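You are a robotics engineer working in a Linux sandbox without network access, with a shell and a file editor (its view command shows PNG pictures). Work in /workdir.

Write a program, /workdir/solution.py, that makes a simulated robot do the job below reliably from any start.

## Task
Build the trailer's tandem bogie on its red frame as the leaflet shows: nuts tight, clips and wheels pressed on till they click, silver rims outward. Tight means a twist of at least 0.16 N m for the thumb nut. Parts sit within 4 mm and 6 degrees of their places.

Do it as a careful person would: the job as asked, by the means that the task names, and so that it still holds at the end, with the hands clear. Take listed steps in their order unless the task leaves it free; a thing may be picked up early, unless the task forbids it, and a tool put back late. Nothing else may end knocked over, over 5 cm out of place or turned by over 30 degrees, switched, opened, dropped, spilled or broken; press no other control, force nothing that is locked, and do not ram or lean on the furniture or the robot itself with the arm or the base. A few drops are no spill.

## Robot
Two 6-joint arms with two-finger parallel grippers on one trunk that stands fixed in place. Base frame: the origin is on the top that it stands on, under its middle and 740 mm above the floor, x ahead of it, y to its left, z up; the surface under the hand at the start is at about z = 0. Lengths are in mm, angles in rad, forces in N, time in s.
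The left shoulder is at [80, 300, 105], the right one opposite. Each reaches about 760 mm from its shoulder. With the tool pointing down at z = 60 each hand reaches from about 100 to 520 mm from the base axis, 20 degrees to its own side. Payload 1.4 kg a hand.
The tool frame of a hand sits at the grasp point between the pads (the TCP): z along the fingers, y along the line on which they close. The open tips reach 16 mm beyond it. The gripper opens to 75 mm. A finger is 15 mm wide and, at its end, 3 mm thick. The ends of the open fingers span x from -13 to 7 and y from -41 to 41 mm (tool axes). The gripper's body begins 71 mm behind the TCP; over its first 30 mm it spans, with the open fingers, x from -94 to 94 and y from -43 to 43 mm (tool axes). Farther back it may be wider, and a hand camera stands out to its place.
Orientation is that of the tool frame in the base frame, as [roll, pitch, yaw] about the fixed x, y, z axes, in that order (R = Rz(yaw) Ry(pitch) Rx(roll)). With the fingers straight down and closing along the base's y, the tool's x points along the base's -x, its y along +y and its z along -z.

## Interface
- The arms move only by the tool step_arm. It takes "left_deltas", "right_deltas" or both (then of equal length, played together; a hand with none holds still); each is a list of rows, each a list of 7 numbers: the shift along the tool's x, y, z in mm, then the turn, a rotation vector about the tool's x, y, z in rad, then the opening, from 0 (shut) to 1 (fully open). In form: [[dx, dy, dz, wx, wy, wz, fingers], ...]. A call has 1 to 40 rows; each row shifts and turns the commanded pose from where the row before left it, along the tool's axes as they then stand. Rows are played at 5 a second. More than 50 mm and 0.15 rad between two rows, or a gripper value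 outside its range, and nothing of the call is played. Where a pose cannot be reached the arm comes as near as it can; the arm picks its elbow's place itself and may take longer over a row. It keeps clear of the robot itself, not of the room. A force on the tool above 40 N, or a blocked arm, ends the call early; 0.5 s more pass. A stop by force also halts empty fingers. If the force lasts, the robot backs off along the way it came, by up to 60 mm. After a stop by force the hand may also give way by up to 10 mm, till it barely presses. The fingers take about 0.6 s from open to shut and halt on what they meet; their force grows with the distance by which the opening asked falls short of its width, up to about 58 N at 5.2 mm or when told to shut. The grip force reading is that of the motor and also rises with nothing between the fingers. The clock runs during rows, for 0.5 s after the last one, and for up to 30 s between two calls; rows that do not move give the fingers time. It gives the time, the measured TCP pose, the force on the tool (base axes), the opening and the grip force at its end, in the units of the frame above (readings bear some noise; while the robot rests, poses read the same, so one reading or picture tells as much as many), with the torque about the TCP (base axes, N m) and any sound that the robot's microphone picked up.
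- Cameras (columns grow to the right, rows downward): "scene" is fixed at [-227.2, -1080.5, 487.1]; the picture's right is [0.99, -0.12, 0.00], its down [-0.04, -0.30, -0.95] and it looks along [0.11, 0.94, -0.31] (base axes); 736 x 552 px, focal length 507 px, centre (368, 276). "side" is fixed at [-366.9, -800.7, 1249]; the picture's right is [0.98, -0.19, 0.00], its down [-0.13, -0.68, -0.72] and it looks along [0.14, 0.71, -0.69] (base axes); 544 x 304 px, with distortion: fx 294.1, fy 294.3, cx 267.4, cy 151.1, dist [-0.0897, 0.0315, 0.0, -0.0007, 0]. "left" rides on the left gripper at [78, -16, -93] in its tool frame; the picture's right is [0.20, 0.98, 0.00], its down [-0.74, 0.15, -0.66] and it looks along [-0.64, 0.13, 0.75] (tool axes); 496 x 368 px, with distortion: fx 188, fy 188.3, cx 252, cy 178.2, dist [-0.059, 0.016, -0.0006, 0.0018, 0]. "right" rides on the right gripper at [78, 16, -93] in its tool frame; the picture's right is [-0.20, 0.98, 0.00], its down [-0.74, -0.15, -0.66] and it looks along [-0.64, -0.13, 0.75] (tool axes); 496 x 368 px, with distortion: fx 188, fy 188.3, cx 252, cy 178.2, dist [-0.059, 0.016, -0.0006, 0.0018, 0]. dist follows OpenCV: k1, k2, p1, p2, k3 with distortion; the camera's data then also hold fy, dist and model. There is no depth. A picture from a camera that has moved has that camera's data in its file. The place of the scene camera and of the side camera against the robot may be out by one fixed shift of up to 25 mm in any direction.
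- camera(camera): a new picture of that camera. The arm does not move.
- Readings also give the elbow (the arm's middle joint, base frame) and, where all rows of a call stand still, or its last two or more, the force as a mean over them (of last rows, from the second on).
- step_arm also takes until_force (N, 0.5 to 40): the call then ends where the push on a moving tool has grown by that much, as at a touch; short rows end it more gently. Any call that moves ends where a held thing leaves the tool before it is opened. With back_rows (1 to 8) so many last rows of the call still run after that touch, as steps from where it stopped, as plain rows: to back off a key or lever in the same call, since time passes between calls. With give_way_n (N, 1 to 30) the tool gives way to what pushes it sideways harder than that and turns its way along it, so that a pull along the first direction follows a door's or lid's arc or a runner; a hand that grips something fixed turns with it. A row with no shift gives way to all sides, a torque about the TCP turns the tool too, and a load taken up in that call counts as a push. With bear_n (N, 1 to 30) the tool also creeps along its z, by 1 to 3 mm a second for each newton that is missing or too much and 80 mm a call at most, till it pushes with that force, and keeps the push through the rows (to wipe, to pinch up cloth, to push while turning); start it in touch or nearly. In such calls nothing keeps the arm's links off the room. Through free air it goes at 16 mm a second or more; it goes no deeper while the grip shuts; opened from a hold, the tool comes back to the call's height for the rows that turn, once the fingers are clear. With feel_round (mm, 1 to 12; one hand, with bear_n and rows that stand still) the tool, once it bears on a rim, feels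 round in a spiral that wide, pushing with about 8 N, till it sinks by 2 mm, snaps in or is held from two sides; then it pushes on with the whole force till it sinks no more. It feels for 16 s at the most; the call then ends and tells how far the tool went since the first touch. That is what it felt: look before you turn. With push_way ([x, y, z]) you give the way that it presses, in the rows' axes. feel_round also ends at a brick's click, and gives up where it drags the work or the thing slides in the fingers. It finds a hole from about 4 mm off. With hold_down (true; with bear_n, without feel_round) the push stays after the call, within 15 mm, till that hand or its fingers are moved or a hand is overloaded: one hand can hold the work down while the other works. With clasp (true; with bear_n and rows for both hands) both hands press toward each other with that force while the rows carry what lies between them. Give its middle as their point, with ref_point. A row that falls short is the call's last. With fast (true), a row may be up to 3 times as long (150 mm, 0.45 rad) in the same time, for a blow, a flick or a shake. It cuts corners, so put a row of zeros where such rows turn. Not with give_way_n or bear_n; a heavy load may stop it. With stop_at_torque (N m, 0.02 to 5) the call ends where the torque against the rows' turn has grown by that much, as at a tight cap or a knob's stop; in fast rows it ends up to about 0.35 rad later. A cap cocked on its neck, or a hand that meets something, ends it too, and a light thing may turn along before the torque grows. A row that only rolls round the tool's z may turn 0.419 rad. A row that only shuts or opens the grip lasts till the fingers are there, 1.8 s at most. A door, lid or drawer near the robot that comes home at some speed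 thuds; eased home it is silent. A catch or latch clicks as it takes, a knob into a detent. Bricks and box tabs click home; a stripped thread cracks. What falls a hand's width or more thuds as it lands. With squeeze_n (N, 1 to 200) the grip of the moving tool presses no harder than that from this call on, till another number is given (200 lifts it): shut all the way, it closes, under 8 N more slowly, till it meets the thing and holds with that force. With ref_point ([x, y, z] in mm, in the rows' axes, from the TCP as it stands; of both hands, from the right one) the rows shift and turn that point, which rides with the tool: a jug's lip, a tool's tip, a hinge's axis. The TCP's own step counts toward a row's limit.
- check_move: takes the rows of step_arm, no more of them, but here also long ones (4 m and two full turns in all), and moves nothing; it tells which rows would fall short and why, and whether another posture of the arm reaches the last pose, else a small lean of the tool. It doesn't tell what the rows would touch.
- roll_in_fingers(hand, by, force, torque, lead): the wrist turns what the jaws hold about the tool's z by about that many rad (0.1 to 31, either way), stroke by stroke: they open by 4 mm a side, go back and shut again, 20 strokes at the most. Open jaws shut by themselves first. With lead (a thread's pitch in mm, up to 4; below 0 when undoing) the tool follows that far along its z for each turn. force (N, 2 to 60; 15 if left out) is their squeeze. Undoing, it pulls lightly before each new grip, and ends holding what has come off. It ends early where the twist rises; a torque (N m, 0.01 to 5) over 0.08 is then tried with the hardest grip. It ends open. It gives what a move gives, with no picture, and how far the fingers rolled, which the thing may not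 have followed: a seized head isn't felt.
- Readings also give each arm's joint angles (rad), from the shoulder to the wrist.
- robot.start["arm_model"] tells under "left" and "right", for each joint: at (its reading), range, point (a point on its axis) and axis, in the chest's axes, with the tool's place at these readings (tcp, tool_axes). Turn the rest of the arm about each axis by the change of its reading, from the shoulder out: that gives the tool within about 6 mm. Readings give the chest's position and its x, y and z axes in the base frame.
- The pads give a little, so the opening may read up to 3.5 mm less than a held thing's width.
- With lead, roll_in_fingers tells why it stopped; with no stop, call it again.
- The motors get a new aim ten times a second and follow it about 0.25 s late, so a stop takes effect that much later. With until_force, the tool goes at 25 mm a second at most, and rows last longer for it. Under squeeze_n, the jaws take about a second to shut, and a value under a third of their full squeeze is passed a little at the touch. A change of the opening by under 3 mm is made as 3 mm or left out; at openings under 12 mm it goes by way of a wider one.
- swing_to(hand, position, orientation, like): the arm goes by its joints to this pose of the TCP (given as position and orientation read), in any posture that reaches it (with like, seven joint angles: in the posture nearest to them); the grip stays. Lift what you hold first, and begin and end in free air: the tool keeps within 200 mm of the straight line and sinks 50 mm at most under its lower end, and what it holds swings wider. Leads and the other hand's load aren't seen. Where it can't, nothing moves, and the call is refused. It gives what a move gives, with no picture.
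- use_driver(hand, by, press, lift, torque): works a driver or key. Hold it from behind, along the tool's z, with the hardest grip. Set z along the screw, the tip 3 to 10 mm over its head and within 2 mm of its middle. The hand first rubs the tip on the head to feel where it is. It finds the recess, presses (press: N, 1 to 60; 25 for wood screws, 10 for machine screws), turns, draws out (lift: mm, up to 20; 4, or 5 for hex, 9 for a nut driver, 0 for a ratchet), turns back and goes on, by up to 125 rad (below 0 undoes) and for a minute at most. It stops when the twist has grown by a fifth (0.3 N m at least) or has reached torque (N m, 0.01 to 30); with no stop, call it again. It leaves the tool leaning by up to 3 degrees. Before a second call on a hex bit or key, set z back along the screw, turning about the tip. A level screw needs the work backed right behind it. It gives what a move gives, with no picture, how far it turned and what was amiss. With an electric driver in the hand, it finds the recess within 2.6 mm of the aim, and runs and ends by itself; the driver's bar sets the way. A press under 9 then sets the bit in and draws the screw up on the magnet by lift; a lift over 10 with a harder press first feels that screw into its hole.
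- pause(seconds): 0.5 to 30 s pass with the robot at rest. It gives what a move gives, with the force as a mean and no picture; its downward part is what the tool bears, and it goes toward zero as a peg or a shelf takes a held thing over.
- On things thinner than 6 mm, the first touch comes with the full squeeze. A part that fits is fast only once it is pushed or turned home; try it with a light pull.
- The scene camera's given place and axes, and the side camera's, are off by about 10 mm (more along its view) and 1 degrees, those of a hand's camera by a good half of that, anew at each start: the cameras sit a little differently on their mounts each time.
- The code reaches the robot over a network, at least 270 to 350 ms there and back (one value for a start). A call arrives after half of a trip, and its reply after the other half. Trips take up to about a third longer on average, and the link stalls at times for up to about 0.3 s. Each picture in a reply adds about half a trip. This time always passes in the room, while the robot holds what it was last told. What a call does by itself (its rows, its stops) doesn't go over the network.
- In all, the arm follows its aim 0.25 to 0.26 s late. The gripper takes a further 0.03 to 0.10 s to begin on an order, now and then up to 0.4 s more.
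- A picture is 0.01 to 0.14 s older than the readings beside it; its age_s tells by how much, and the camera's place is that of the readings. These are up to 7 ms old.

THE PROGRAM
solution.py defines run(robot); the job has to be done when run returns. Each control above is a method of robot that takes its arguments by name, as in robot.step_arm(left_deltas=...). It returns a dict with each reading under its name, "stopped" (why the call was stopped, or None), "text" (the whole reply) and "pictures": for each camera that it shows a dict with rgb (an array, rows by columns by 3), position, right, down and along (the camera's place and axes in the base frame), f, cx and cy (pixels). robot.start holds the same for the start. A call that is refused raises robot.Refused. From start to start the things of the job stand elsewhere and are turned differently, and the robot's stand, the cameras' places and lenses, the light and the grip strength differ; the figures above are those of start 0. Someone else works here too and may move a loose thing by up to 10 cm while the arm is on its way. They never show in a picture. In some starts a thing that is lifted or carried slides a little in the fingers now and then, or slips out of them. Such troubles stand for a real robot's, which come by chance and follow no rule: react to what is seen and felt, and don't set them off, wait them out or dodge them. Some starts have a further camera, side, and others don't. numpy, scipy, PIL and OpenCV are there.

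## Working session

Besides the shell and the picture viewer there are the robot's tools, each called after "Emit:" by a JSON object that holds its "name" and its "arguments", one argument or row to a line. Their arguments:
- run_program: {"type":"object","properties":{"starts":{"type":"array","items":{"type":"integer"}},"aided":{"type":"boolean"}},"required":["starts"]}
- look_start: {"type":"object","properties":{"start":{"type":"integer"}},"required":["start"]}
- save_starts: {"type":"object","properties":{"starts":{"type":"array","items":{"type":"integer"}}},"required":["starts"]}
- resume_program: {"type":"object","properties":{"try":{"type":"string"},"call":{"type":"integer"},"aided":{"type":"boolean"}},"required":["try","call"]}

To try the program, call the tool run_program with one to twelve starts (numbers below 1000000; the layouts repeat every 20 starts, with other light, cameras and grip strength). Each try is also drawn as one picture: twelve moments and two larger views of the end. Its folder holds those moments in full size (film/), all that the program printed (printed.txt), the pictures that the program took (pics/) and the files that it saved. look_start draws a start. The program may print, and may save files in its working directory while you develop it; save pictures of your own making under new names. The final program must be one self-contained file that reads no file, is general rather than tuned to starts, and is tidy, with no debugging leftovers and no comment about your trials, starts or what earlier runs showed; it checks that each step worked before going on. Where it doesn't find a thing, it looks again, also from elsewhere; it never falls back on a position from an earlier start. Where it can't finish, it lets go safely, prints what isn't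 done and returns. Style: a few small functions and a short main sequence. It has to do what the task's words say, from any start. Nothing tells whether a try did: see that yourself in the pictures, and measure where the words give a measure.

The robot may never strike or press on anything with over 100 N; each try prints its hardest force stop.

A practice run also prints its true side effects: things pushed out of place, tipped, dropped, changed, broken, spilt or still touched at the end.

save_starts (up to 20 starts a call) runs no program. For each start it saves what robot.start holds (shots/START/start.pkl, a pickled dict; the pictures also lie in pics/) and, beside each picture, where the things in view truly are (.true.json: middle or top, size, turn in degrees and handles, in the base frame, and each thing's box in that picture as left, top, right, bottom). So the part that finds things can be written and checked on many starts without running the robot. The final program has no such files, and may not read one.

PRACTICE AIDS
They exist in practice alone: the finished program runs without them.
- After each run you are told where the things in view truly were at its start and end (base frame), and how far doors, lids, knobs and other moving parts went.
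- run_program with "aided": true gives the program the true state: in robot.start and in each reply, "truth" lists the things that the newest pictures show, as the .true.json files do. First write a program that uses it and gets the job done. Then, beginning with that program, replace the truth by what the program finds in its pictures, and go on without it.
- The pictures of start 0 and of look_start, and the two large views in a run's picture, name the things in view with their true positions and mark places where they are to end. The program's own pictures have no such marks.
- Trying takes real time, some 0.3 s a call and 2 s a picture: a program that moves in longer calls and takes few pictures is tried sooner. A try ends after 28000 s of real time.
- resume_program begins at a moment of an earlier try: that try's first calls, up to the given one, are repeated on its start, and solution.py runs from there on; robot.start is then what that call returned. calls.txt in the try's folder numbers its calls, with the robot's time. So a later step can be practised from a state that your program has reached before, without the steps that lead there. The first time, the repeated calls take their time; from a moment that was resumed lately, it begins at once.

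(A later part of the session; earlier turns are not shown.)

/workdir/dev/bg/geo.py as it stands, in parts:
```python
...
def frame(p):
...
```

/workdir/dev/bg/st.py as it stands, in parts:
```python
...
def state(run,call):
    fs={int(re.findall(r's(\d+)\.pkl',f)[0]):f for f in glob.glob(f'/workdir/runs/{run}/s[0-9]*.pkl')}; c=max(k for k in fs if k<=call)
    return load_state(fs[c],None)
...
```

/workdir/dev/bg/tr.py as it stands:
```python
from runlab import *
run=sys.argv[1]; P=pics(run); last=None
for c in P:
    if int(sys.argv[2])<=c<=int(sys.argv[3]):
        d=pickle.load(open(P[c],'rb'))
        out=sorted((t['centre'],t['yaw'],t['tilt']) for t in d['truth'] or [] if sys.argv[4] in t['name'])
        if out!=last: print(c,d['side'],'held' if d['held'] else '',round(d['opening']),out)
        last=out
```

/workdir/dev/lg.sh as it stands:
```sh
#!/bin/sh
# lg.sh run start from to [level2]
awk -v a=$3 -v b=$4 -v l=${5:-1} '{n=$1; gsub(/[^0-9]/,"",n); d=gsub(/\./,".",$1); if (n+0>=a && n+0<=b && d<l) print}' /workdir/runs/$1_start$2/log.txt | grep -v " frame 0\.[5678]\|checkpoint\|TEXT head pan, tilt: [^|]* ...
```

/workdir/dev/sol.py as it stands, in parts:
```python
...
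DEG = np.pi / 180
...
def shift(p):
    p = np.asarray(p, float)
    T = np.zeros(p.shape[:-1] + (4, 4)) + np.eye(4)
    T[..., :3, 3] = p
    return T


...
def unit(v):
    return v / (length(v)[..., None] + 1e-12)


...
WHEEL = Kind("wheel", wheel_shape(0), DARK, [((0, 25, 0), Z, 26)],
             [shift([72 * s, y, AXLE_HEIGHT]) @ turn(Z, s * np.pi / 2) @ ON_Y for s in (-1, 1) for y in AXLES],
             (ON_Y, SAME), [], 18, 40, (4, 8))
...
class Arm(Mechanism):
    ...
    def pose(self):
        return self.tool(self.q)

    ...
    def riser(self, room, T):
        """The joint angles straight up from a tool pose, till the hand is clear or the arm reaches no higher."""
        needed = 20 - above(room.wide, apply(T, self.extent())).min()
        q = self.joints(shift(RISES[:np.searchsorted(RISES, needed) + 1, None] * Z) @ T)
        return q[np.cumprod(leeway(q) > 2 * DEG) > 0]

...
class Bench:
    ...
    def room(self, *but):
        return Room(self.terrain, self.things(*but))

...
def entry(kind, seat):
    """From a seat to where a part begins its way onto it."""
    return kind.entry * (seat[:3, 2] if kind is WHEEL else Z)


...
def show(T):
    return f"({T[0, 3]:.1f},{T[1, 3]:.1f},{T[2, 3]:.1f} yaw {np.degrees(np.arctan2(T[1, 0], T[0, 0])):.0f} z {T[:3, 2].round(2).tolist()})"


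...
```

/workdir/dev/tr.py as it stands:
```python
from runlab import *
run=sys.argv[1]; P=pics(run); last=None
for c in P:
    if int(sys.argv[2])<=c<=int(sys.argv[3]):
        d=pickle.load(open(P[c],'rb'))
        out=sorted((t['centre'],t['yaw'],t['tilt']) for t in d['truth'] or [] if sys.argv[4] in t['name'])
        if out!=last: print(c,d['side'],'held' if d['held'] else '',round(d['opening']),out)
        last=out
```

```bash
cd /workdir/dev; W=170 ./lg.sh 045 52 60 330 | grep -v "cheapest\|choose" | cut -c1-170 | head -30; python tr.py 045_start52 60 330 spring | cut -c1-250 | head -8; echo; W=170 ./lg.sh 045 52 1020 1395 | grep -v "cheapest\|choose" | cut -c1-170 | head -60
```

```text
[60] gripped -1.0 13.2 [0.3 0. 0.5]
[69] load 0.67 [0.9 -0.4 0.3] [-0.3 -0.1 -0.5] 13.0
[74] load 0.78 [0. -0.2 -0.1] [-0.1 0. -0.2] 13.0
[85] led in leaf spring 0 0 30.1 [1.2 -1.5 25.2] [3.7, -6.1, 6.9] (370.1,-97.2,67.0 yaw -178 z [0.5, 0.01, -0.87])
[103] led in leaf spring 0 2.2 29.7 [0.1 0.1 24.8] [0.5, -0.1, 3.0] (370.1,-97.2,67.0 yaw -178 z [0.5, 0.01, -0.87])
[107] caught
[111] SEATED leaf spring 0 (0.08, [-1.0, -0.0, 1.0]) (0.0, [-0.0, -1.0, 6.0])
[113] SEATED leaf spring 0 (0.25, [0.0, 0.0, 0.0]) (0.29, [0.0, -0.0, 6.0])
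[115] SEATED leaf spring 0 (0.0, [0.0, -0.0, -0.0]) (0.13, [-0.0, 0.0, 6.0])
[115] TROUBLE the leaf spring isn't on its seat
[118] route 23 25.0
[122] inspect leaf spring right (398.1,-102.1,64.9 yaw -85 z [-0.0, -0.0, 1.0]) 0.34 [25. -2.9 13.9]
[122] TROUBLE the leaf spring isn't where it was
[123] route 34 42.0
[128] inspect leaf spring left (346.1,311.4,15.1 yaw 153 z [-0.39, 0.1, 0.92]) 0.74 [0.5 -0.1 0.2]
[130] hover leaf spring 0.67 [-0.2 0.4 0.2] [-0. 0.2 0.2] (342.1,311.4,23.5 yaw -111 z [0.45, 0.05, -0.89])
[138] gripped 0.1 13.2 [-0.8 0. 0.8]
[147] load 0.79 [0.3 -0.5 0. ] [0. 0.1 -0.5] 13.2
[163] led in leaf spring 1 0 4.4 [0.6 -0.1 1.2] [-2.1, 1.4, 1.5] (368.2,-30.3,65.4 yaw -179 z [0.17, 0.0, -0.99])
[167] SEATED leaf spring 1 (0.56, [0.0, 0.0, 1.0]) (0.45, [-1.0, 0.0, 5.0])
[169] route 31 26.0
[177] searched leaf spring []
[177] TROUBLE no leaf spring is to be seen
[178] route 25 42.0
[203] route 14 26.0
[227] searched leaf spring []
[227] TROUBLE no leaf spring is to be seen
[228] route 44 26.0
[277] searched leaf spring []
[277] TROUBLE no leaf spring is to be seen
69 left held 13 [([357.0, 306.0, 15.0], -28.0, 23), ([368.0, -105.0, 86.0], -89.0, 0)]
74 left held 13 [([357.0, 306.0, 15.0], -28.0, 23), ([372.0, -103.0, 90.0], -90.0, 0)]
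111 left  28 [([357.0, 306.0, 15.0], -28.0, 23), ([425.0, -105.0, 51.0], -92.0, 21)]
147 left held 13 [([370.0, -36.0, 85.0], -89.0, 1), ([425.0, -105.0, 51.0], -92.0, 21)]
167 left  28 [([371.0, -36.0, 51.0], -90.0, 0), ([425.0, -105.0, 51.0], -92.0, 21)]
191 left  0 [([371.0, -36.0, 51.0], -90.0, 0), ([418.0, 323.0, 12.0], -83.0, 0), ([425.0, -105.0, 51.0], -92.0, 21)]
193 left  0 [([371.0, -36.0, 51.0], -90.0, 0), ([425.0, -105.0, 51.0], -92.0, 21)]

[1032] led in clip 1 0 0.7 [0.5 -0.6 0.7] [-1.0, -2.4, 2.9] (320.8,-103.8,72.1 yaw -88 z [-0.0, 0.13, -0.99])
[1047] press 22 [0.3 0.4 2.8] [-2.2, -0.8, 6.2]
[1048] TEXT heard: snap
[1048] pressed [-0.2 0.1 2.1] snap
[1050] SEATED clip 1 (0.8, [0.0, 1.0, -0.0]) (0.52, [-1.0, -0.0, 5.0])
[1050] route 12 26.0
[1059] inspect clip left (536.2,154.0,8.5 yaw -31 z [0.0, -0.0, 1.0]) 0.72 [0.9 0.5 1.9]
[1063] hover clip 0.59 [0.9 -0.8 -0.2] [0.1 -0. 1.3] (530.3,157.6,19.3 yaw 149 z [0.55, -0.33, -0.77])
[1067] gripped -0.6 23.6 [0.1 0. -0.8]
[1072] load 0.67 [-0.7 -0.1 1.9] [0. 1.1 -0.1] 23.4
[1072] frame 0.43 [-0. -5.5 0.2] [0.1 0.2 -0.2]
[1079] sought [np.float64(0.76), np.float64(0.76), np.float64(0.76), np.float64(0.76)] [0. 0. 1.5] [-0.2 0.1 -0.3]
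[1079] TROUBLE the frame may have moved
[1080] drop 20.7 23.0 (260.0,50.0,7.5 yaw 0 z [0.0, 0.0, 1.0]) 1.0
[1084] load 0.67 [-0.3 -0. 0.3] [0.1 -1.3 -0.1] 23.2
[1097] led in clip 0 0 0.8 [-0.4 -0.5 0.8] [0.1, -0.3, 0.4] (425.4,-91.0,73.3 yaw 92 z [0.03, -0.65, -0.76])
[1102] route 14 19.0
[1112] press 22 [-2.3 -0.4 2.7] [-0.4, -0.6, 4.8]
[1113] press 28 [-2.8 -0.8 3.2] [0.5, -0.3, 2.5]
[1114] TEXT heard: snap
[1114] pressed [-3.3 -0.9 2.2] snap
[1116] SEATED clip 0 (0.81, [-0.0, 0.0, 0.0]) (0.5, [-1.0, -0.0, 5.0])
[1116] route 23 26.0
[1125] inspect clip left (360.6,22.1,6.5 yaw 157 z [-0.0, -0.0, 1.0]) 0.71 [0.7 -0.6 0.9]
[1132] hover clip 0.84 [-0.1 1. -0.3] [0. 0.1 0.2] (361.0,23.0,19.5 yaw -113 z [0.0, 0.0, -1.0])
[1137] gripped -0.8 13.2 [-0.5 0. -0.8]
[1137] drop inf 20.1 (180.0,-60.0,7.5 yaw 100 z [0.0, 0.0, 1.0]) 0.0
[1140] load 0.98 [-1.5 0. 1.3] [0. -1.9 -0. ] 13.2
[1156] inspect clip left (178.8,-61.6,8.4 yaw 101 z [0.0, 0.0, 1.0]) 0.79 [-0.6 -0.1 0.9]
[1161] hover clip 0.79 [0.6 -0. -0.3] [-0.1 -0.2 0. ] (178.2,-58.5,21.1 yaw 101 z [0.06, -0.34, -0.94])
[1166] gripped -0.7 23.2 [0.4 0. -0.8]
[1173] load 0.68 [0.8 -0.1 -0.2] [-0.1 -3.1 -0. ] 23.2
[1183] led in clip 2 0 2.9 [0.4 0.6 0.4] [5.6, -4.2, 5.4] (422.0,-28.6,74.6 yaw 92 z [0.0, -0.3, -0.95])
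[1198] press 22 [0.7 -1.7 2. ] [-2.9, 3.8, 0.5]
[1199] TEXT heard: snap
[1199] pressed [-0. -2. 1.] snap
[1201] SEATED clip 2 (0.86, [1.0, -1.0, -0.0]) (0.39, [0.0, 0.0, 6.0])
[1206] inspect wheel left (208.1,190.4,50.7 yaw -14 z [0.24, 0.97, -0.01]) 0.56 [-0.2 0.8 0.7]
[1206] shine 0.78 2.07 (208.1,190.4,50.7 yaw -14 z [0.24, 0.97, -0.01])
[1211] hover wheel 0.69 [0.8 0. -0.3] [-0.5 0.1 -0.1] (198.7,193.0,86.2 yaw 166 z [0.17, -0.05, -0.98])
[1220] gripped -2.0 25.6 [-2.2 0. -1.1]
[1221] route 36 17.0
[1224] TEXT heard: pop, pop | stopped in row 2 (left hand): the force on the tool passed its limit at 40 N (the readings are from after the stop)
[1225] resync [2.4 -0.7 9.8] 26.46
[1225] TROUBLE stopped in row 2 (left hand): the force on the tool passed its limit at 40 N (the readings are from after the stop)
[1227] POPPED 3
[1235] load 0.62 [-0.9 -0.3 1. ] [1.3 -0.3 -0.1] 25.6
[1235] frame 0.38 [-2.5 1.7 0.3] [0.4 0.6 0.3]
[1236] route 14 21.0
[1244] sought [np.float64(0.45), np.float64(0.49), np.float64(0.47), np.float64(0.46)] [-1.6 -0.6 1. ] [0.3 0. -0.9]
[1244] TROUBLE the frame may have moved
[1254] load 0.54 [-0.1 -0.1 0.3] [0.1 -0.5 -0.1] 25.6
[1254] frame 0.38 [0.7 -1.3 -1.5] [-0.2 0.3 -0.4]
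[1268] led in wheel 3 0 28.7 [-0.2 23.3 2.8] [-5.9, 8.9, 30.6] (284.5,2.4,81.9 yaw -178 z [0.75, 0.05, -0.66])
[1289] TEXT stopped in row 1 (left hand): the force on the tool passed its limit at 43 N (the readings are from after the stop)
[1290] resync [-0.5 -2.2 -0.5] 36.48
[1290] TROUBLE stopped in row 1 (left hand): the force on the tool passed its limit at 43 N (the readings are from after the stop)
[1300] load 0.69 [-0.9 0.3 -1.8] [-0.8 0.5 -0.4] 25.6
[1300] frame 0.38 [-1.5 1. 1. ] [0.1 0.2 0.3]
[1309] sought [np.float64(0.49), np.float64(0.51), np.float64(0.5), np.float64(0.51)] [-1.5 -0.1 1.4] [-0.2 0.2 -1. ]
```

```bash
cd /workdir/dev; W=200 ./lg.sh 045 52 1218 1228 4 | grep -v "cheapest\|choose" | cut -c1-200 | head -30; sed -n '1219,1226p' ../runs/045_start52/calls.txt | cut -c1-300; W=200 ./lg.sh 045 52 85 108 4 | grep -v "cheapest\|choose\|play" | cut -c1-200 | head -40;
```

```text
[1218]... play left [0.42, 0.47, 0.48, 0.27, 0.24, 0.31] [nan, -0.13, nan, nan, nan, nan] [1. 1. -1. 1. -1. 1.]
[1219]... play left [0.42, 0.47, 0.48, 0.27, 0.24, 0.31] [nan, nan, nan, nan, nan, nan] [1. -1. -1. 1. -1. 1.]
[1219]. settle 2 [0.2 -0.9 -1.5] [0. 0.1 0.1]
[1220] gripped -2.0 25.6 [-2.2 0. -1.1]
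[1221]... play left [0.42, 0.47, 0.55, 0.33, 0.24, 0.31] [nan, nan, 1.28, 1.02, nan, nan] [1. 1. -1. 1. 1. 1.]
[1221] route 36 17.0
[1222]... play left [0.42, 0.47, 0.55, 0.3, 0.24, 0.31] [nan, nan, nan, -0.87, nan, nan] [-1. 1. 1. -1. -1. -1.]
[1223]... play left [0.42, 0.61, 0.65, 0.3, 0.24, 0.31] [nan, 7.66, 6.16, nan, nan, nan] [1. 1. 1. 1. -1. 1.]
[1224] TEXT heard: pop, pop | stopped in row 2 (left hand): the force on the tool passed its limit at 40 N (the readings are from after the stop)
[1225] resync [2.4 -0.7 9.8] 26.46
[1225] TROUBLE stopped in row 2 (left hand): the force on the tool passed its limit at 40 N (the readings are from after the stop)
[1227]... play left [0.42, 0.61, 0.7, 0.33, 0.24, 0.31] [nan, 0.72, 1.33, 0.7, nan, nan] [1. 1. -1. 1. 1. 1.]
[1227] POPPED 3
[1227]. route 1 0.0
[1228]... play left [0.42, 0.61, 0.7, 0.33, 0.22, 0.31] [nan, nan, nan, nan, -0.83, nan] [-1. 1. 1. -1. -1. -1.]
1219 2381.6 s step_arm
1220 2382.8 s step_arm
1221 2384.9 s step_arm
1222 2392.3 s step_arm
1223 2393.6 s step_arm
1224 2394.9 s step_arm
1225 2396.0 s swing_to
1226 2397.4 s step_arm
[85].. creep 25.2 [1.2 -1.5 0. ] [3.7, -6.1, 6.9]
[85] led in leaf spring 0 0 30.1 [1.2 -1.5 25.2] [3.7, -6.1, 6.9] (370.1,-97.2,67.0 yaw -178 z [0.5, 0.01, -0.87])
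[87].. creep 5.9 [0.6 -0.1 -0. ] [-1.4, 3.3, -1.6]
[88].. creep 4.8 [-0.2 1.1 -0. ] [-3.8, 4.6, -3.0]
[89].. creep -0.6 [0.9 -0.8 0. ] [3.3, -5.2, 0.8]
[95]. settle 5 [-0.3 0.4 2. ] [-0.1 0.1 0.1]
[96].. creep 33.4 [0.4 -0.7 0. ] [1.3, -3.6, 1.1]
[97].. creep 26.8 [0.3 0.4 0. ] [2.9, -5.1, 0.7]
[98].. creep 25.9 [0.5 0.3 0. ] [3.7, -5.1, 2.3]
[99].. creep 26.0 [0.4 0.4 0. ] [4.2, -7.6, 3.1]
[100].. creep 25.1 [0.3 0.4 0. ] [-2.3, 5.3, -1.9]
[101].. creep 24.8 [0.1 0.1 0. ] [-2.8, 5.8, -1.4]
[102].. creep 24.9 [0.4 0.3 0. ] [-0.1, -0.8, 2.7]
[103].. creep 24.8 [0.1 0.1 0. ] [0.5, -0.1, 3.0]
[103] led in leaf spring 0 2.2 29.7 [0.1 0.1 24.8] [0.5, -0.1, 3.0] (370.1,-97.2,67.0 yaw -178 z [0.5, 0.01, -0.87])
[105].. creep 5.3 [-1.1 1.9 -0. ] [-3.3, 6.0, -2.4]
[106].. creep 2.1 [0.2 -0.3 -0. ] [-4.4, 9.0, -4.3]
[107].. creep 4.8 [1.4 -1.5 -0. ] [4.1, -7.0, 3.2]
[107] caught
```

```bash
cd /workdir/dev; cat st.py; cat debug.py
```

```text
from runlab import *
def state(run,call):
    fs={int(re.findall(r's(\d+)\.pkl',f)[0]):f for f in glob.glob(f'/workdir/runs/{run}/s[0-9]*.pkl')}; c=max(k for k in fs if k<=call)
    return load_state(fs[c],None)
def hmap(b,c,r=(200,220)):
    H=np.maximum(b.terrain,stamp(b.things())); im=cv2.applyColorMap(np.minimum(H.astype(int)*4,255).astype(np.uint8),cv2.COLORMAP_TURBO)
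    if c is None: return im[150:950,100:1400][::-1,::-1].copy()
    i,j=(np.array(c[:2])-MAP_CORNER).astype(int); return im[i-r[0]:i+r[0],j-r[1]:j+r[1]][::-1,::-1].copy()


import resource, os, pickle, time, json, traceback
np.set_printoptions(precision=1, suppress=True, linewidth=200)
LEVEL = 1
CALLS = [0]
LOGFILE = [None]
PICS = [0]
CONFIG = json.load(open("/workdir/dev/config.json"))


def log(*a, level=1):
    a = [np.round(x, 2).tolist() if isinstance(x, (list, float)) and x and not isinstance(x, list) else x for x in a]
    if LOGFILE[0] is not None:
        print(f"[{CALLS[0]}]" + "." * (level - 1), *a, file=LOGFILE[0], flush=True)
    elif level <= LEVEL:
        print(*a)


def show(T):
    return f"({T[0, 3]:.1f},{T[1, 3]:.1f},{T[2, 3]:.1f} yaw {np.degrees(np.arctan2(T[1, 0], T[0, 0])):.0f} z {T[:3, 2].round(2).tolist()})"


def keep_picture(arm, reply):
    pic = dict(reply["pictures"][arm.side]); pic["rgb"] = cv2.imencode(".png", np.ascontiguousarray(pic["rgb"]))[1]
    b = BENCH[0]
    state = None if b is None else (b.frame, [(p.kind.name, p.pose, p.seat) for p in b.parts if p is not arm.part])
    pickle.dump(dict(call=CALLS[0], side=arm.side, pic=pic, q=arm.q, opening=arm.opening, errors=arm.errors, mount=arm.mount, wood=arm.wood[-30:],
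                     held=(arm.part.kind.name, arm.held) if arm.part else None, state=state, truth=reply.get("truth")), open(f"v{CALLS[0]}.pkl", "wb"))


class Counting:
    def __init__(self, robot):
        self.robot, self.start, self.Refused = robot, robot.start, robot.Refused

    def __getattr__(self, name):
        def call(**kw):
            CALLS[0] += 1
            r = getattr(self.robot, name)(**kw)
            ex = [l for l in r["text"].split("\n") if l.strip() and not l.startswith(("left_", "right_", "t:", "chest", "head pan", "stops so far")) and "joints allow" not in l]
            if ex and name != "camera" or r.get("heard"): log("TEXT", " | ".join(ex)[:220])
            CLOCK[0] = r.get("t", CLOCK[0])
            return r
        return call


BENCH = [None]
CLOCK = [0]
TROUBLES = [0]


def troubled():
    TROUBLES[0] += 1
    if TROUBLES[0] > CONFIG.get("troubles", 1e9): raise KeyboardInterrupt


class Saver(pickle.Pickler):
    def persistent_id(self, o):
        if isinstance(o, Counting): return "robot"
        if isinstance(o, Kind): return "K" + o.name
        if isinstance(o, Shape): return "S" + next(k.name for k in KINDS if k.shape is o)
        if isinstance(o, type) and o in (Bench, Arm, Part, Grip): return "C" + o.__name__
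        if isinstance(o, Grip): return ("G", float(o.width), bool(o.mounts), float(o.slant))


def load_state(f, robot):
    class Loader(pickle.Unpickler):
        def persistent_load(self, i):
            if i == "robot": return robot
            if i[0] == "G": return Grip(*i[1:])
            if i[0] == "C": return globals()[i[1:]]
            k = next(k for k in KINDS if k.name == i[1:])
            return k if i[0] == "K" else k.shape
    return Loader(open(f, "rb")).load()


def checkpoint(bench, kind):
    BENCH[0] = bench
    log("checkpoint", kind.name, f"cpu {time.process_time():.0f} t {CLOCK[0]:.0f} at {time.strftime('%H:%M')} rss {resource.getrusage(0).ru_maxrss // 1024}")
    Saver(open(f"s{CALLS[0]}.pkl", "wb")).dump(bench)
    if CONFIG.get("until") == kind.name or CALLS[0] - CONFIG.get("call", 0) > CONFIG.get("calls", 1e9): raise KeyboardInterrupt


plain_run = run if "run" in globals() else None


def run(robot):
    global Bench
    LOGFILE[0] = open("log.txt", "w")
    robot = Counting(robot)
    try:
        if CONFIG.get("try"):
            CALLS[0] = CONFIG["call"]
            bench = load_state(f"/workdir/runs/{CONFIG['try']}/s{CONFIG['call']}.pkl", robot)
            Bench.__new__ = lambda cls, robot: bench
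            Bench.__init__ = lambda self, robot: None
        plain_run(robot)
    except KeyboardInterrupt:
        pass
    except Exception:
        log(traceback.format_exc()); print(traceback.format_exc()[-600:])
    print("cpu", round(time.process_time()), "calls", CALLS[0], "troubles", TROUBLES[0])


DROPPED = []
plain_deliver = deliver if "deliver" in globals() else None


def deliver(bench, arm):
    if not (CONFIG.get("flat") and arm.part.kind is WHEEL and len(bench.free_seats(WHEEL)) == 1 and not DROPPED):
        return plain_deliver(bench, arm)
    DROPPED.append(1); part = arm.part; room = bench.room()
    spots = np.array([s for s in free_spots(room.wide, 70) if s[1] * arm.sign > -60 and s[0] > 200][:4])
    yaw, lean = box(np.arange(0, 360, 30) * DEG, (-35 * DEG, 35 * DEG)).T
    poses = (shift(spots + 52 * Z)[:, None] @ turn(Z, yaw) @ turn(X, lean) @ upright(WHEEL, ON_Y)).reshape(-1, 4, 4)
    tools = (poses[:, None] @ WHEEL.symmetries @ inv(arm.held)).reshape(-1, 4, 4)
    c = hand_costs(bench, arm, room, tools, 26, 0)[0] + np.where(tools[:, 2, 2] < -.7, 0, 99) + RNG.uniform(0, 3, len(tools))
    arm.travel(room, tools[c.argmin()]); part.pose = arm.pose @ arm.held; arm.grip(75); arm.command([arm.aim] * 4); log("FORCED DROP", show(part.pose))
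    lose(bench, part)
```

```bash
cd /workdir/dev; W=200 ./lg.sh 045 52 69 108 4 | grep -v "cheapest\|choose" | cut -c1-150 | sed 's/play left//' | head -70; python runlab.py 045_start52 74:z 111 1211 1235 2>&1 | tail -3
```

```text
[69] load 0.67 [0.9 -0.4 0.3] [-0.3 -0.1 -0.5] 13.0
[70]...  [0.37, 0.63, 0.4, 0.25, 0.48, 0.35] [nan, nan, -0.34, 0.02, nan, nan] [1. -1. 1. -1. 1. 1.]
[71]...  [0.37, 0.66, 0.4, 0.25, 0.48, 0.35] [nan, 0.97, nan, nan, nan, nan] [-1. -1. -1. 1. -1. 1.]
[72]...  [0.37, 0.66, 0.4, 0.25, 0.48, 0.35] [nan, nan, nan, nan, nan, nan] [-1. 1. -1. 1. -1. -1.]
[73]...  [0.37, 0.66, 0.48, 0.25, 0.48, 0.35] [nan, nan, 1.4, 0.33, nan, nan] [-1. 1. -1. 1. 1. -1.]
[73]. settle 4 [0.1 0.7 1.1] [0.1 0.1 -0.1]
[74] load 0.78 [0. -0.2 -0.1] [-0.1 0. -0.2] 13.0
[75]...  [0.37, 0.66, 0.48, 0.25, 0.48, 0.35] [nan, nan, nan, nan, nan, nan] [-1. -1. 1. -1. 1. 1.]
[76]...  [0.37, 0.66, 0.44, 0.23, 0.48, 0.35] [nan, nan, -0.31, -0.05, nan, nan] [-1. -1. 1. -1. 1. 1.]
[77]...  [0.37, 0.66, 0.44, 0.23, 0.48, 0.35] [nan, nan, nan, 0.15, nan, nan] [-1. 1. -1. 1. 1. -1.]
[78]...  [0.37, 0.66, 0.41, 0.23, 0.48, 0.35] [nan, nan, 0.06, nan, nan, nan] [-1. -1. -1. -1. 1. 1.]
[79]...  [0.37, 0.66, 0.41, 0.23, 0.48, 0.35] [nan, nan, nan, nan, nan, nan] [1. -1. 1. -1. 1. 1.]
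[80]...  [0.37, 0.7, 0.38, 0.22, 0.48, 0.35] [nan, 1.2, -0.18, 0.2, nan, nan] [1. -1. 1. -1. -1. -1.]
[80]. settle 5 [-1. -1. -2.7] [0.2 0.5 -0.1]
[81]...  [0.37, 0.7, 0.35, 0.21, 0.48, 0.35] [nan, nan, -0.73, -0.4, nan, nan] [1. 1. 1. -1. -1. -1.]
[81].. creep 26.8 [-1. 0.3 0. ] [-0.8, 2.2, 0.5]
[82]...  [0.37, 0.7, 0.35, 0.21, 0.48, 0.35] [nan, nan, nan, nan, nan, nan] [1. -1. 1. -1. -1. -1.]
[82].. creep 25.4 [-0.6 0.2 0. ] [-1.1, 1.3, 1.1]
[83]...  [0.37, 0.7, 0.37, 0.26, 0.48, 0.35] [nan, nan, 0.66, 0.86, nan, nan] [1. -1. 1. -1. -1. 1.]
[83].. creep 25.8 [-0.2 0.6 0. ] [3.7, -7.4, 4.1]
[84]...  [0.37, 0.7, 0.37, 0.26, 0.48, 0.35] [nan, nan, nan, nan, nan, nan] [-1. 1. -1. -1. -1. -1.]
[84].. creep 24.6 [-0. 0.3 0. ] [-4.7, 8.5, -2.2]
[85]...  [0.37, 0.7, 0.42, 0.3, 0.48, 0.35] [nan, nan, 0.9, 0.78, nan, nan] [-1. -1. 1. -1. -1. -1.]
[85].. creep 25.2 [1.2 -1.5 0. ] [3.7, -6.1, 6.9]
[85] led in leaf spring 0 0 30.1 [1.2 -1.5 25.2] [3.7, -6.1, 6.9] (370.1,-97.2,67.0 yaw -178 z [0.5, 0.01, -0.87])
[87]...  [0.37, 0.7, 0.48, 0.36, 0.48, 0.35] [nan, 0.66, 1.23, 1.06, nan, nan] [-1. 1. -1. 1. -1. -1.]
[87].. creep 5.9 [0.6 -0.1 -0. ] [-1.4, 3.3, -1.6]
[88]...  [0.37, 0.7, 0.53, 0.39, 0.48, 0.35] [nan, nan, 1.11, 0.73, nan, nan] [-1. 1. -1. 1. -1. -1.]
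[88].. creep 4.8 [-0.2 1.1 -0. ] [-3.8, 4.6, -3.0]
[89]...  [0.37, 0.7, 0.5, 0.39, 0.48, 0.35] [nan, nan, 0.15, nan, nan, nan] [-1. -1. -1. 1. -1. -1.]
[89].. creep -0.6 [0.9 -0.8 0. ] [3.3, -5.2, 0.8]
[90]...  [0.37, 0.65, 0.46, 0.36, 0.48, 0.35] [nan, 0.05, -0.23, -0.48, nan, nan] [1. 1. -1. 1. 1. 1.]
[91]...  [0.37, 0.65, 0.46, 0.36, 0.48, 0.35] [nan, nan, nan, nan, nan, nan] [1. -1. 1. -1. -1. -1.]
[92]...  [0.37, 0.65, 0.46, 0.36, 0.48, 0.35] [nan, nan, nan, nan, nan, nan] [-1. -1. 1. -1. 1. -1.]
[93]...  [0.37, 0.65, 0.5, 0.36, 0.48, 0.35] [nan, nan, 0.9, nan, nan, nan] [-1. -1. 1. -1. -1. -1.]
[94]...  [0.37, 0.65, 0.46, 0.33, 0.48, 0.35] [nan, nan, -0.4, -0.61, nan, nan] [-1. -1. -1. 1. -1. 1.]
[95]...  [0.37, 0.65, 0.46, 0.33, 0.48, 0.35] [nan, nan, nan, nan, nan, nan] [-1. -1. 1. -1. -1. 1.]
[95]. settle 5 [-0.3 0.4 2. ] [-0.1 0.1 0.1]
[96]...  [0.37, 0.65, 0.46, 0.41, 0.48, 0.35] [nan, nan, nan, 1.39, nan, nan] [-1. -1. 1. -1. -1. 1.]
[96].. creep 33.4 [0.4 -0.7 0. ] [1.3, -3.6, 1.1]
[97]...  [0.37, 0.65, 0.47, 0.44, 0.48, 0.35] [nan, nan, 0.65, 0.77, nan, nan] [-1. 1. 1. -1. -1. -1.]
[97].. creep 26.8 [0.3 0.4 0. ] [2.9, -5.1, 0.7]
[98]...  [0.37, 0.65, 0.56, 0.44, 0.48, 0.35] [nan, nan, 1.58, nan, nan, nan] [-1. -1. 1. -1. 1. 1.]
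[98].. creep 25.9 [0.5 0.3 0. ] [3.7, -5.1, 2.3]
[99]...  [0.37, 0.66, 0.6, 0.5, 0.48, 0.35] [nan, 0.85, 1.1, 1.14, nan, nan] [-1. -1. 1. -1. 1. -1.]
[99].. creep 26.0 [0.4 0.4 0. ] [4.2, -7.6, 3.1]
[100]...  [0.37, 0.66, 0.6, 0.5, 0.48, 0.35] [nan, nan, nan, nan, nan, nan] [-1. 1. -1. 1. 1. -1.]
[100].. creep 25.1 [0.3 0.4 0. ] [-2.3, 5.3, -1.9]
[101]...  [0.37, 0.66, 0.56, 0.5, 0.48, 0.35] [nan, nan, -0.15, nan, nan, nan] [-1. 1. -1. -1. -1. 1.]
[101].. creep 24.8 [0.1 0.1 0. ] [-2.8, 5.8, -1.4]
[102]...  [0.37, 0.66, 0.56, 0.5, 0.48, 0.35] [nan, nan, nan, nan, nan, nan] [-1. -1. 1. -1. -1. 1.]
[102].. creep 24.9 [0.4 0.3 0. ] [-0.1, -0.8, 2.7]
[103]...  [0.37, 0.66, 0.56, 0.5, 0.48, 0.35] [nan, nan, nan, nan, nan, nan] [-1. 1. 1. -1. 1. 1.]
[103].. creep 24.8 [0.1 0.1 0. ] [0.5, -0.1, 3.0]
[103] led in leaf spring 0 2.2 29.7 [0.1 0.1 24.8] [0.5, -0.1, 3.0] (370.1,-97.2,67.0 yaw -178 z [0.5, 0.01, -0.87])
[105]...  [0.37, 0.66, 0.56, 0.51, 0.48, 0.35] [nan, nan, nan, 0.59, nan, nan] [-1. 1. -1. 1. 1. 1.]
[105].. creep 5.3 [-1.1 1.9 -0. ] [-3.3, 6.0, -2.4]
[106]...  [0.37, 0.61, 0.51, 0.47, 0.48, 0.35] [nan, -0.71, -1.37, -1.41, nan, nan] [-1. 1. -1. 1. 1. 1.]
[106].. creep 2.1 [0.2 -0.3 -0. ] [-4.4, 9.0, -4.3]
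[107]...  [0.37, 0.61, 0.61, 0.53, 0.48, 0.35] [nan, nan, 1.82, 1.23, nan, nan] [-1. -1. 1. -1. 1. 1.]
[107].. creep 4.8 [1.4 -1.5 -0. ] [4.1, -7.0, 3.2]
[107] caught
```

View /workdir/dev/v.png

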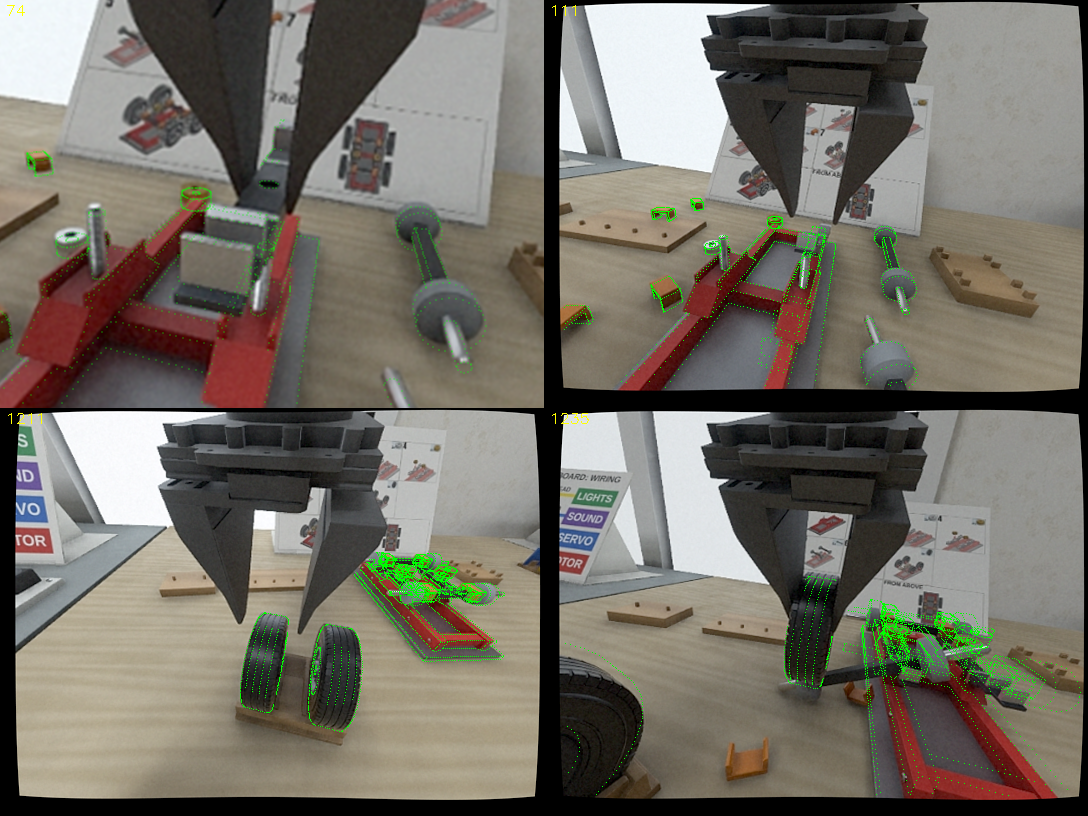

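```bash
cd /workdir/dev; python tr.py 045_start52 1195 1240 "" | cut -c1-700 | tail -4; cat > /tmp/a.py <<'E'
from st import *
b=state('045_start52',1210); print(show(b.frame)); 
for p in b.parts: print(p.kind.name,p.seat,show(p.pose))
b2=state('045_start52',1228); a=b2.arms[0]; print(show(a.pose), a.q/DEG, show(a.pose@a.held)); print([show(T) for _,T in b2.shunned]); T=b2.shunned[-1][1]
print(show(T@a.held)); room=b2.room(); 
for s in range(4): print(s,show(b2.frame@WHEEL.seats[s]))
g=T@a.held; out=unit(entry(WHEEL,g)); print(out, show(shift(out*40)@g))
r=a.riser(room,shift(out*40)@T); print(r/DEG)
E
PYTHONPATH=. python /tmp/a.py 2>&1 | tail -40
```

```text
1203 left  75 [([201.0, 135.0, 50.0], -105.0, 90), ([206.0, -274.0, 50.0], -59.0, 90), ([216.0, 191.0, 50.0], -105.0, 90), ([236.0, -323.0, 50.0], -59.0, 90), ([318.0, -104.0, 60.0], -90.0, 0), ([318.0, -70.0, 57.0], -90.0, 0), ([319.0, -36.0, 60.0], -90.0, 0), ([370.0, -104.0, 51.0], -90.0, 0), ([370.0, -104.0, 65.0], 96.0, 0), ([370.0, -70.0, 35.0], -90.0, 0), ([370.0, -36.0, 56.0], -88.0, 0), ([370.0, -36.0, 65.0], 180.0, 0), ([371.0, -36.0, 51.0], -90.0, 0), ([422.0, -104.0, 60.0], -90.0, 0), ([422.0, -71.0, 57.0], -91.0, 0), ([423.0, -36.0, 60.0], 90.0, 0)]
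1211 left  40 [([201.0, 135.0, 50.0], -105.0, 90), ([206.0, -274.0, 50.0], -59.0, 90), ([216.0, 191.0, 50.0], -105.0, 90), ([236.0, -323.0, 50.0], -59.0, 90), ([318.0, -70.0, 57.0], -90.0, 0), ([319.0, -36.0, 60.0], -90.0, 0), ([370.0, -104.0, 51.0], -90.0, 0), ([370.0, -104.0, 56.0], -180.0, 0), ([370.0, -104.0, 65.0], 96.0, 0), ([370.0, -70.0, 35.0], -90.0, 0), ([370.0, -36.0, 56.0], -88.0, 0), ([370.0, -36.0, 65.0], 180.0, 0), ([371.0, -36.0, 51.0], -90.0, 0), ([422.0, -104.0, 60.0], -90.0, 0), ([422.0, -71.0, 57.0], -91.0, 0), ([423.0, -36.0, 60.0], 90.0, 0)]
1235 left held 26 [([201.0, 135.0, 50.0], -116.0, 90), ([206.0, -274.0, 50.0], -59.0, 90), ([236.0, -323.0, 50.0], -59.0, 90), ([257.0, 64.0, 7.0], -155.0, 180), ([320.0, 39.0, 78.0], -180.0, 90), ([322.0, -5.0, 45.0], -95.0, 30), ([370.0, -104.0, 51.0], -90.0, 0), ([370.0, -104.0, 56.0], -180.0, 0), ([370.0, -104.0, 65.0], 96.0, 0), ([370.0, -70.0, 35.0], -90.0, 0), ([370.0, -36.0, 56.0], -88.0, 0), ([370.0, -36.0, 65.0], 180.0, 0), ([371.0, -36.0, 51.0], -90.0, 0), ([422.0, -104.0, 60.0], -90.0, 0), ([422.0, -71.0, 57.0], -91.0, 0), ([423.0, -36.0, 60.0], 90.0, 0)]
1238 left held 26 [([201.0, 135.0, 50.0], -116.0, 90), ([206.0, -274.0, 50.0], -59.0, 90), ([236.0, -323.0, 50.0], -59.0, 90), ([257.0, 64.0, 7.0], -155.0, 180), ([320.0, -5.0, 44.0], -93.0, 29), ([334.0, -7.0, 12.0], -28.0, 156), ([370.0, -104.0, 51.0], -90.0, 0), ([370.0, -104.0, 65.0], 96.0, 0), ([370.0, -70.0, 35.0], -90.0, 0), ([370.0, -36.0, 56.0], -88.0, 0), ([370.0, -36.0, 65.0], 180.0, 0), ([371.0, -36.0, 51.0], -90.0, 0), ([394.0, 5.0, 96.0], 74.0, 90), ([422.0, -104.0, 60.0], -90.0, 0), ([422.0, -71.0, 57.0], -91.0, 0), ([423.0, -36.0, 60.0], 90.0, 0)]
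Traceback (most recent call last):
  File "/tmp/a.py", line 1, in <module>
    from st import *
  File "/workdir/dev/st.py", line 1, in <module>
    from runlab import *
  File "/workdir/dev/runlab.py", line 1, in <module>
    from lab import *
  File "/workdir/dev/lab.py", line 2, in <module>
    from sol import *
  File "/workdir/dev/sol.py", line 14, in <module>
    import cv2
ModuleNotFoundError: No module named 'cv2'
```

```bash
cd /workdir/dev; echo $PYTHONPATH; PYTHONPATH=.:$PYTHONPATH python /tmp/a.py 2>&1 | tail -22
```

```text
clip 1 (320.0,-102.0,60.0 yaw 92 z [0.0, 0.0, 1.0])
clip 0 (424.7,-98.4,60.0 yaw 92 z [0.0, 0.0, 1.0])
clip 3 (317.7,-34.0,60.0 yaw 92 z [0.0, 0.0, 1.0])
thumb nut 1 (370.0,-32.2,65.5 yaw 92 z [0.0, 0.0, 1.0])
thumb nut 0 (372.4,-100.2,65.5 yaw 92 z [0.0, 0.0, 1.0])
washer 1 (370.0,-32.2,56.0 yaw 92 z [0.0, 0.0, 1.0])
leaf spring 0 (372.4,-100.2,51.0 yaw 92 z [0.0, 0.0, 1.0])
washer 0 (372.4,-100.2,56.0 yaw 92 z [0.0, 0.0, 1.0])
(304.4,43.1,166.2 yaw -178 z [0.16, 0.01, -0.99]) [-47.24  21.04  68.37  80.39  -9.01 -41.22] (315.6,43.6,132.0 yaw 2 z [-0.03, 1.0, 0.0])
['(425.2,-91.4,70.3 yaw 92 z [0.02, -0.64, -0.77])', '(305.1,3.6,91.2 yaw -178 z [0.16, 0.01, -0.99])']
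(316.4,4.0,57.0 yaw 2 z [-0.03, 1.0, -0.0])
0 (426.0,-136.4,57.0 yaw 2 z [0.03, -1.0, 0.0])
1 (321.3,-140.0,57.0 yaw 2 z [0.03, -1.0, 0.0])
2 (421.1,7.5,57.0 yaw -178 z [-0.03, 1.0, -0.0])
3 (316.4,4.0,57.0 yaw -178 z [-0.03, 1.0, -0.0])
[-0.03  1.   -0.  ] (315.0,43.9,57.0 yaw 2 z [-0.03, 1.0, -0.0])
[[-47.32  18.91  88.49  62.19  -8.89 -41.3 ]
 [-47.31  18.88  88.07  62.64  -8.89 -41.29]
 [-47.31  18.84  87.21  63.53  -8.89 -41.29]
 [-47.3   18.81  85.9   64.88  -8.89 -41.28]
 [-47.28  18.81  84.08  66.7   -8.89 -41.26]
 [-47.27  18.9   81.68  69.    -8.88 -41.25]]
```

```bash
cd /workdir/dev; cat clipstat.py
```

```text
from runlab import *
import re
def truth_at(P,c,F):
    d=pickle.load(open(P[c],'rb')); tr=d['truth'] or []
    for t in tr:
        if t['name']=='bogie frame': F[0]=lying(t['centre'][0],t['centre'][1],t['yaw']*DEG)
    return d,tr
for s in sys.argv[2:]:
    run=f'{sys.argv[1]}_start{s}'; P=pics(run); L=open(f'/workdir/runs/{run}/log.txt').read().split('\n'); F=[None]
    cs=sorted(P)
    ev=[(int(re.match(r'\[(\d+)',l).group(1)),l) for l in L if re.match(r'\[\d+\] (led in clip|pressed|load)',l)]
    for i,(c,l) in enumerate(ev):
        if 'pressed' not in l: continue
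        led=[x for x in ev[:i] if 'led in' in x[1]][-1]; load=[x for x in ev[:i] if 'load' in x[1]][-1]
        pc=[k for k in cs if led[0]<k<c]
        for k in [k for k in cs if k<pc[0]][-6:]: truth_at(P,k,F)
        d,tr=truth_at(P,pc[0],F)
        est=d['state'][0]; Ft=F[0] if F[0][:3,0]@est[:3,0]>0 else F[0]@turn(Z,np.pi)
        seat=int(led[1].split()[4]); S=place(CLIP.seats[seat]); out=None
        for t in tr:
            if t['name']=='axle clip':
                p=apply(inv(Ft),[t['centre']])[0]
                if length(p-S)<15: out=((p-S)*[np.sign(S[0]),np.sign(S[1]),1]).round(1).tolist(),t['tilt'],round((t['yaw']-heading(Ft[:,0])/DEG+90)%180-90)
        dl=pickle.load(open(P[load[0]],'rb'))
        m=re.search(r'yaw (-?\d+) z (\[.*\])',led[1]); z=np.array(eval(m.group(2))); outw=est[:3,0]*np.sign(S[0])
        yaw=float(m.group(1))*DEG
        print(s,c,d['side'],'seat',seat,out,'SNAP' if 'snap' in l else '----','| x.out',round(np.array([np.cos(yaw),np.sin(yaw),0])@outw),'z.out',round(z@outw,2),'|',' '.join(load[1].split()[2:])[:34],'|',re.sub(r'\s+',' ',' '.join(led[1].split()[5:]).split(']')[0]))
```

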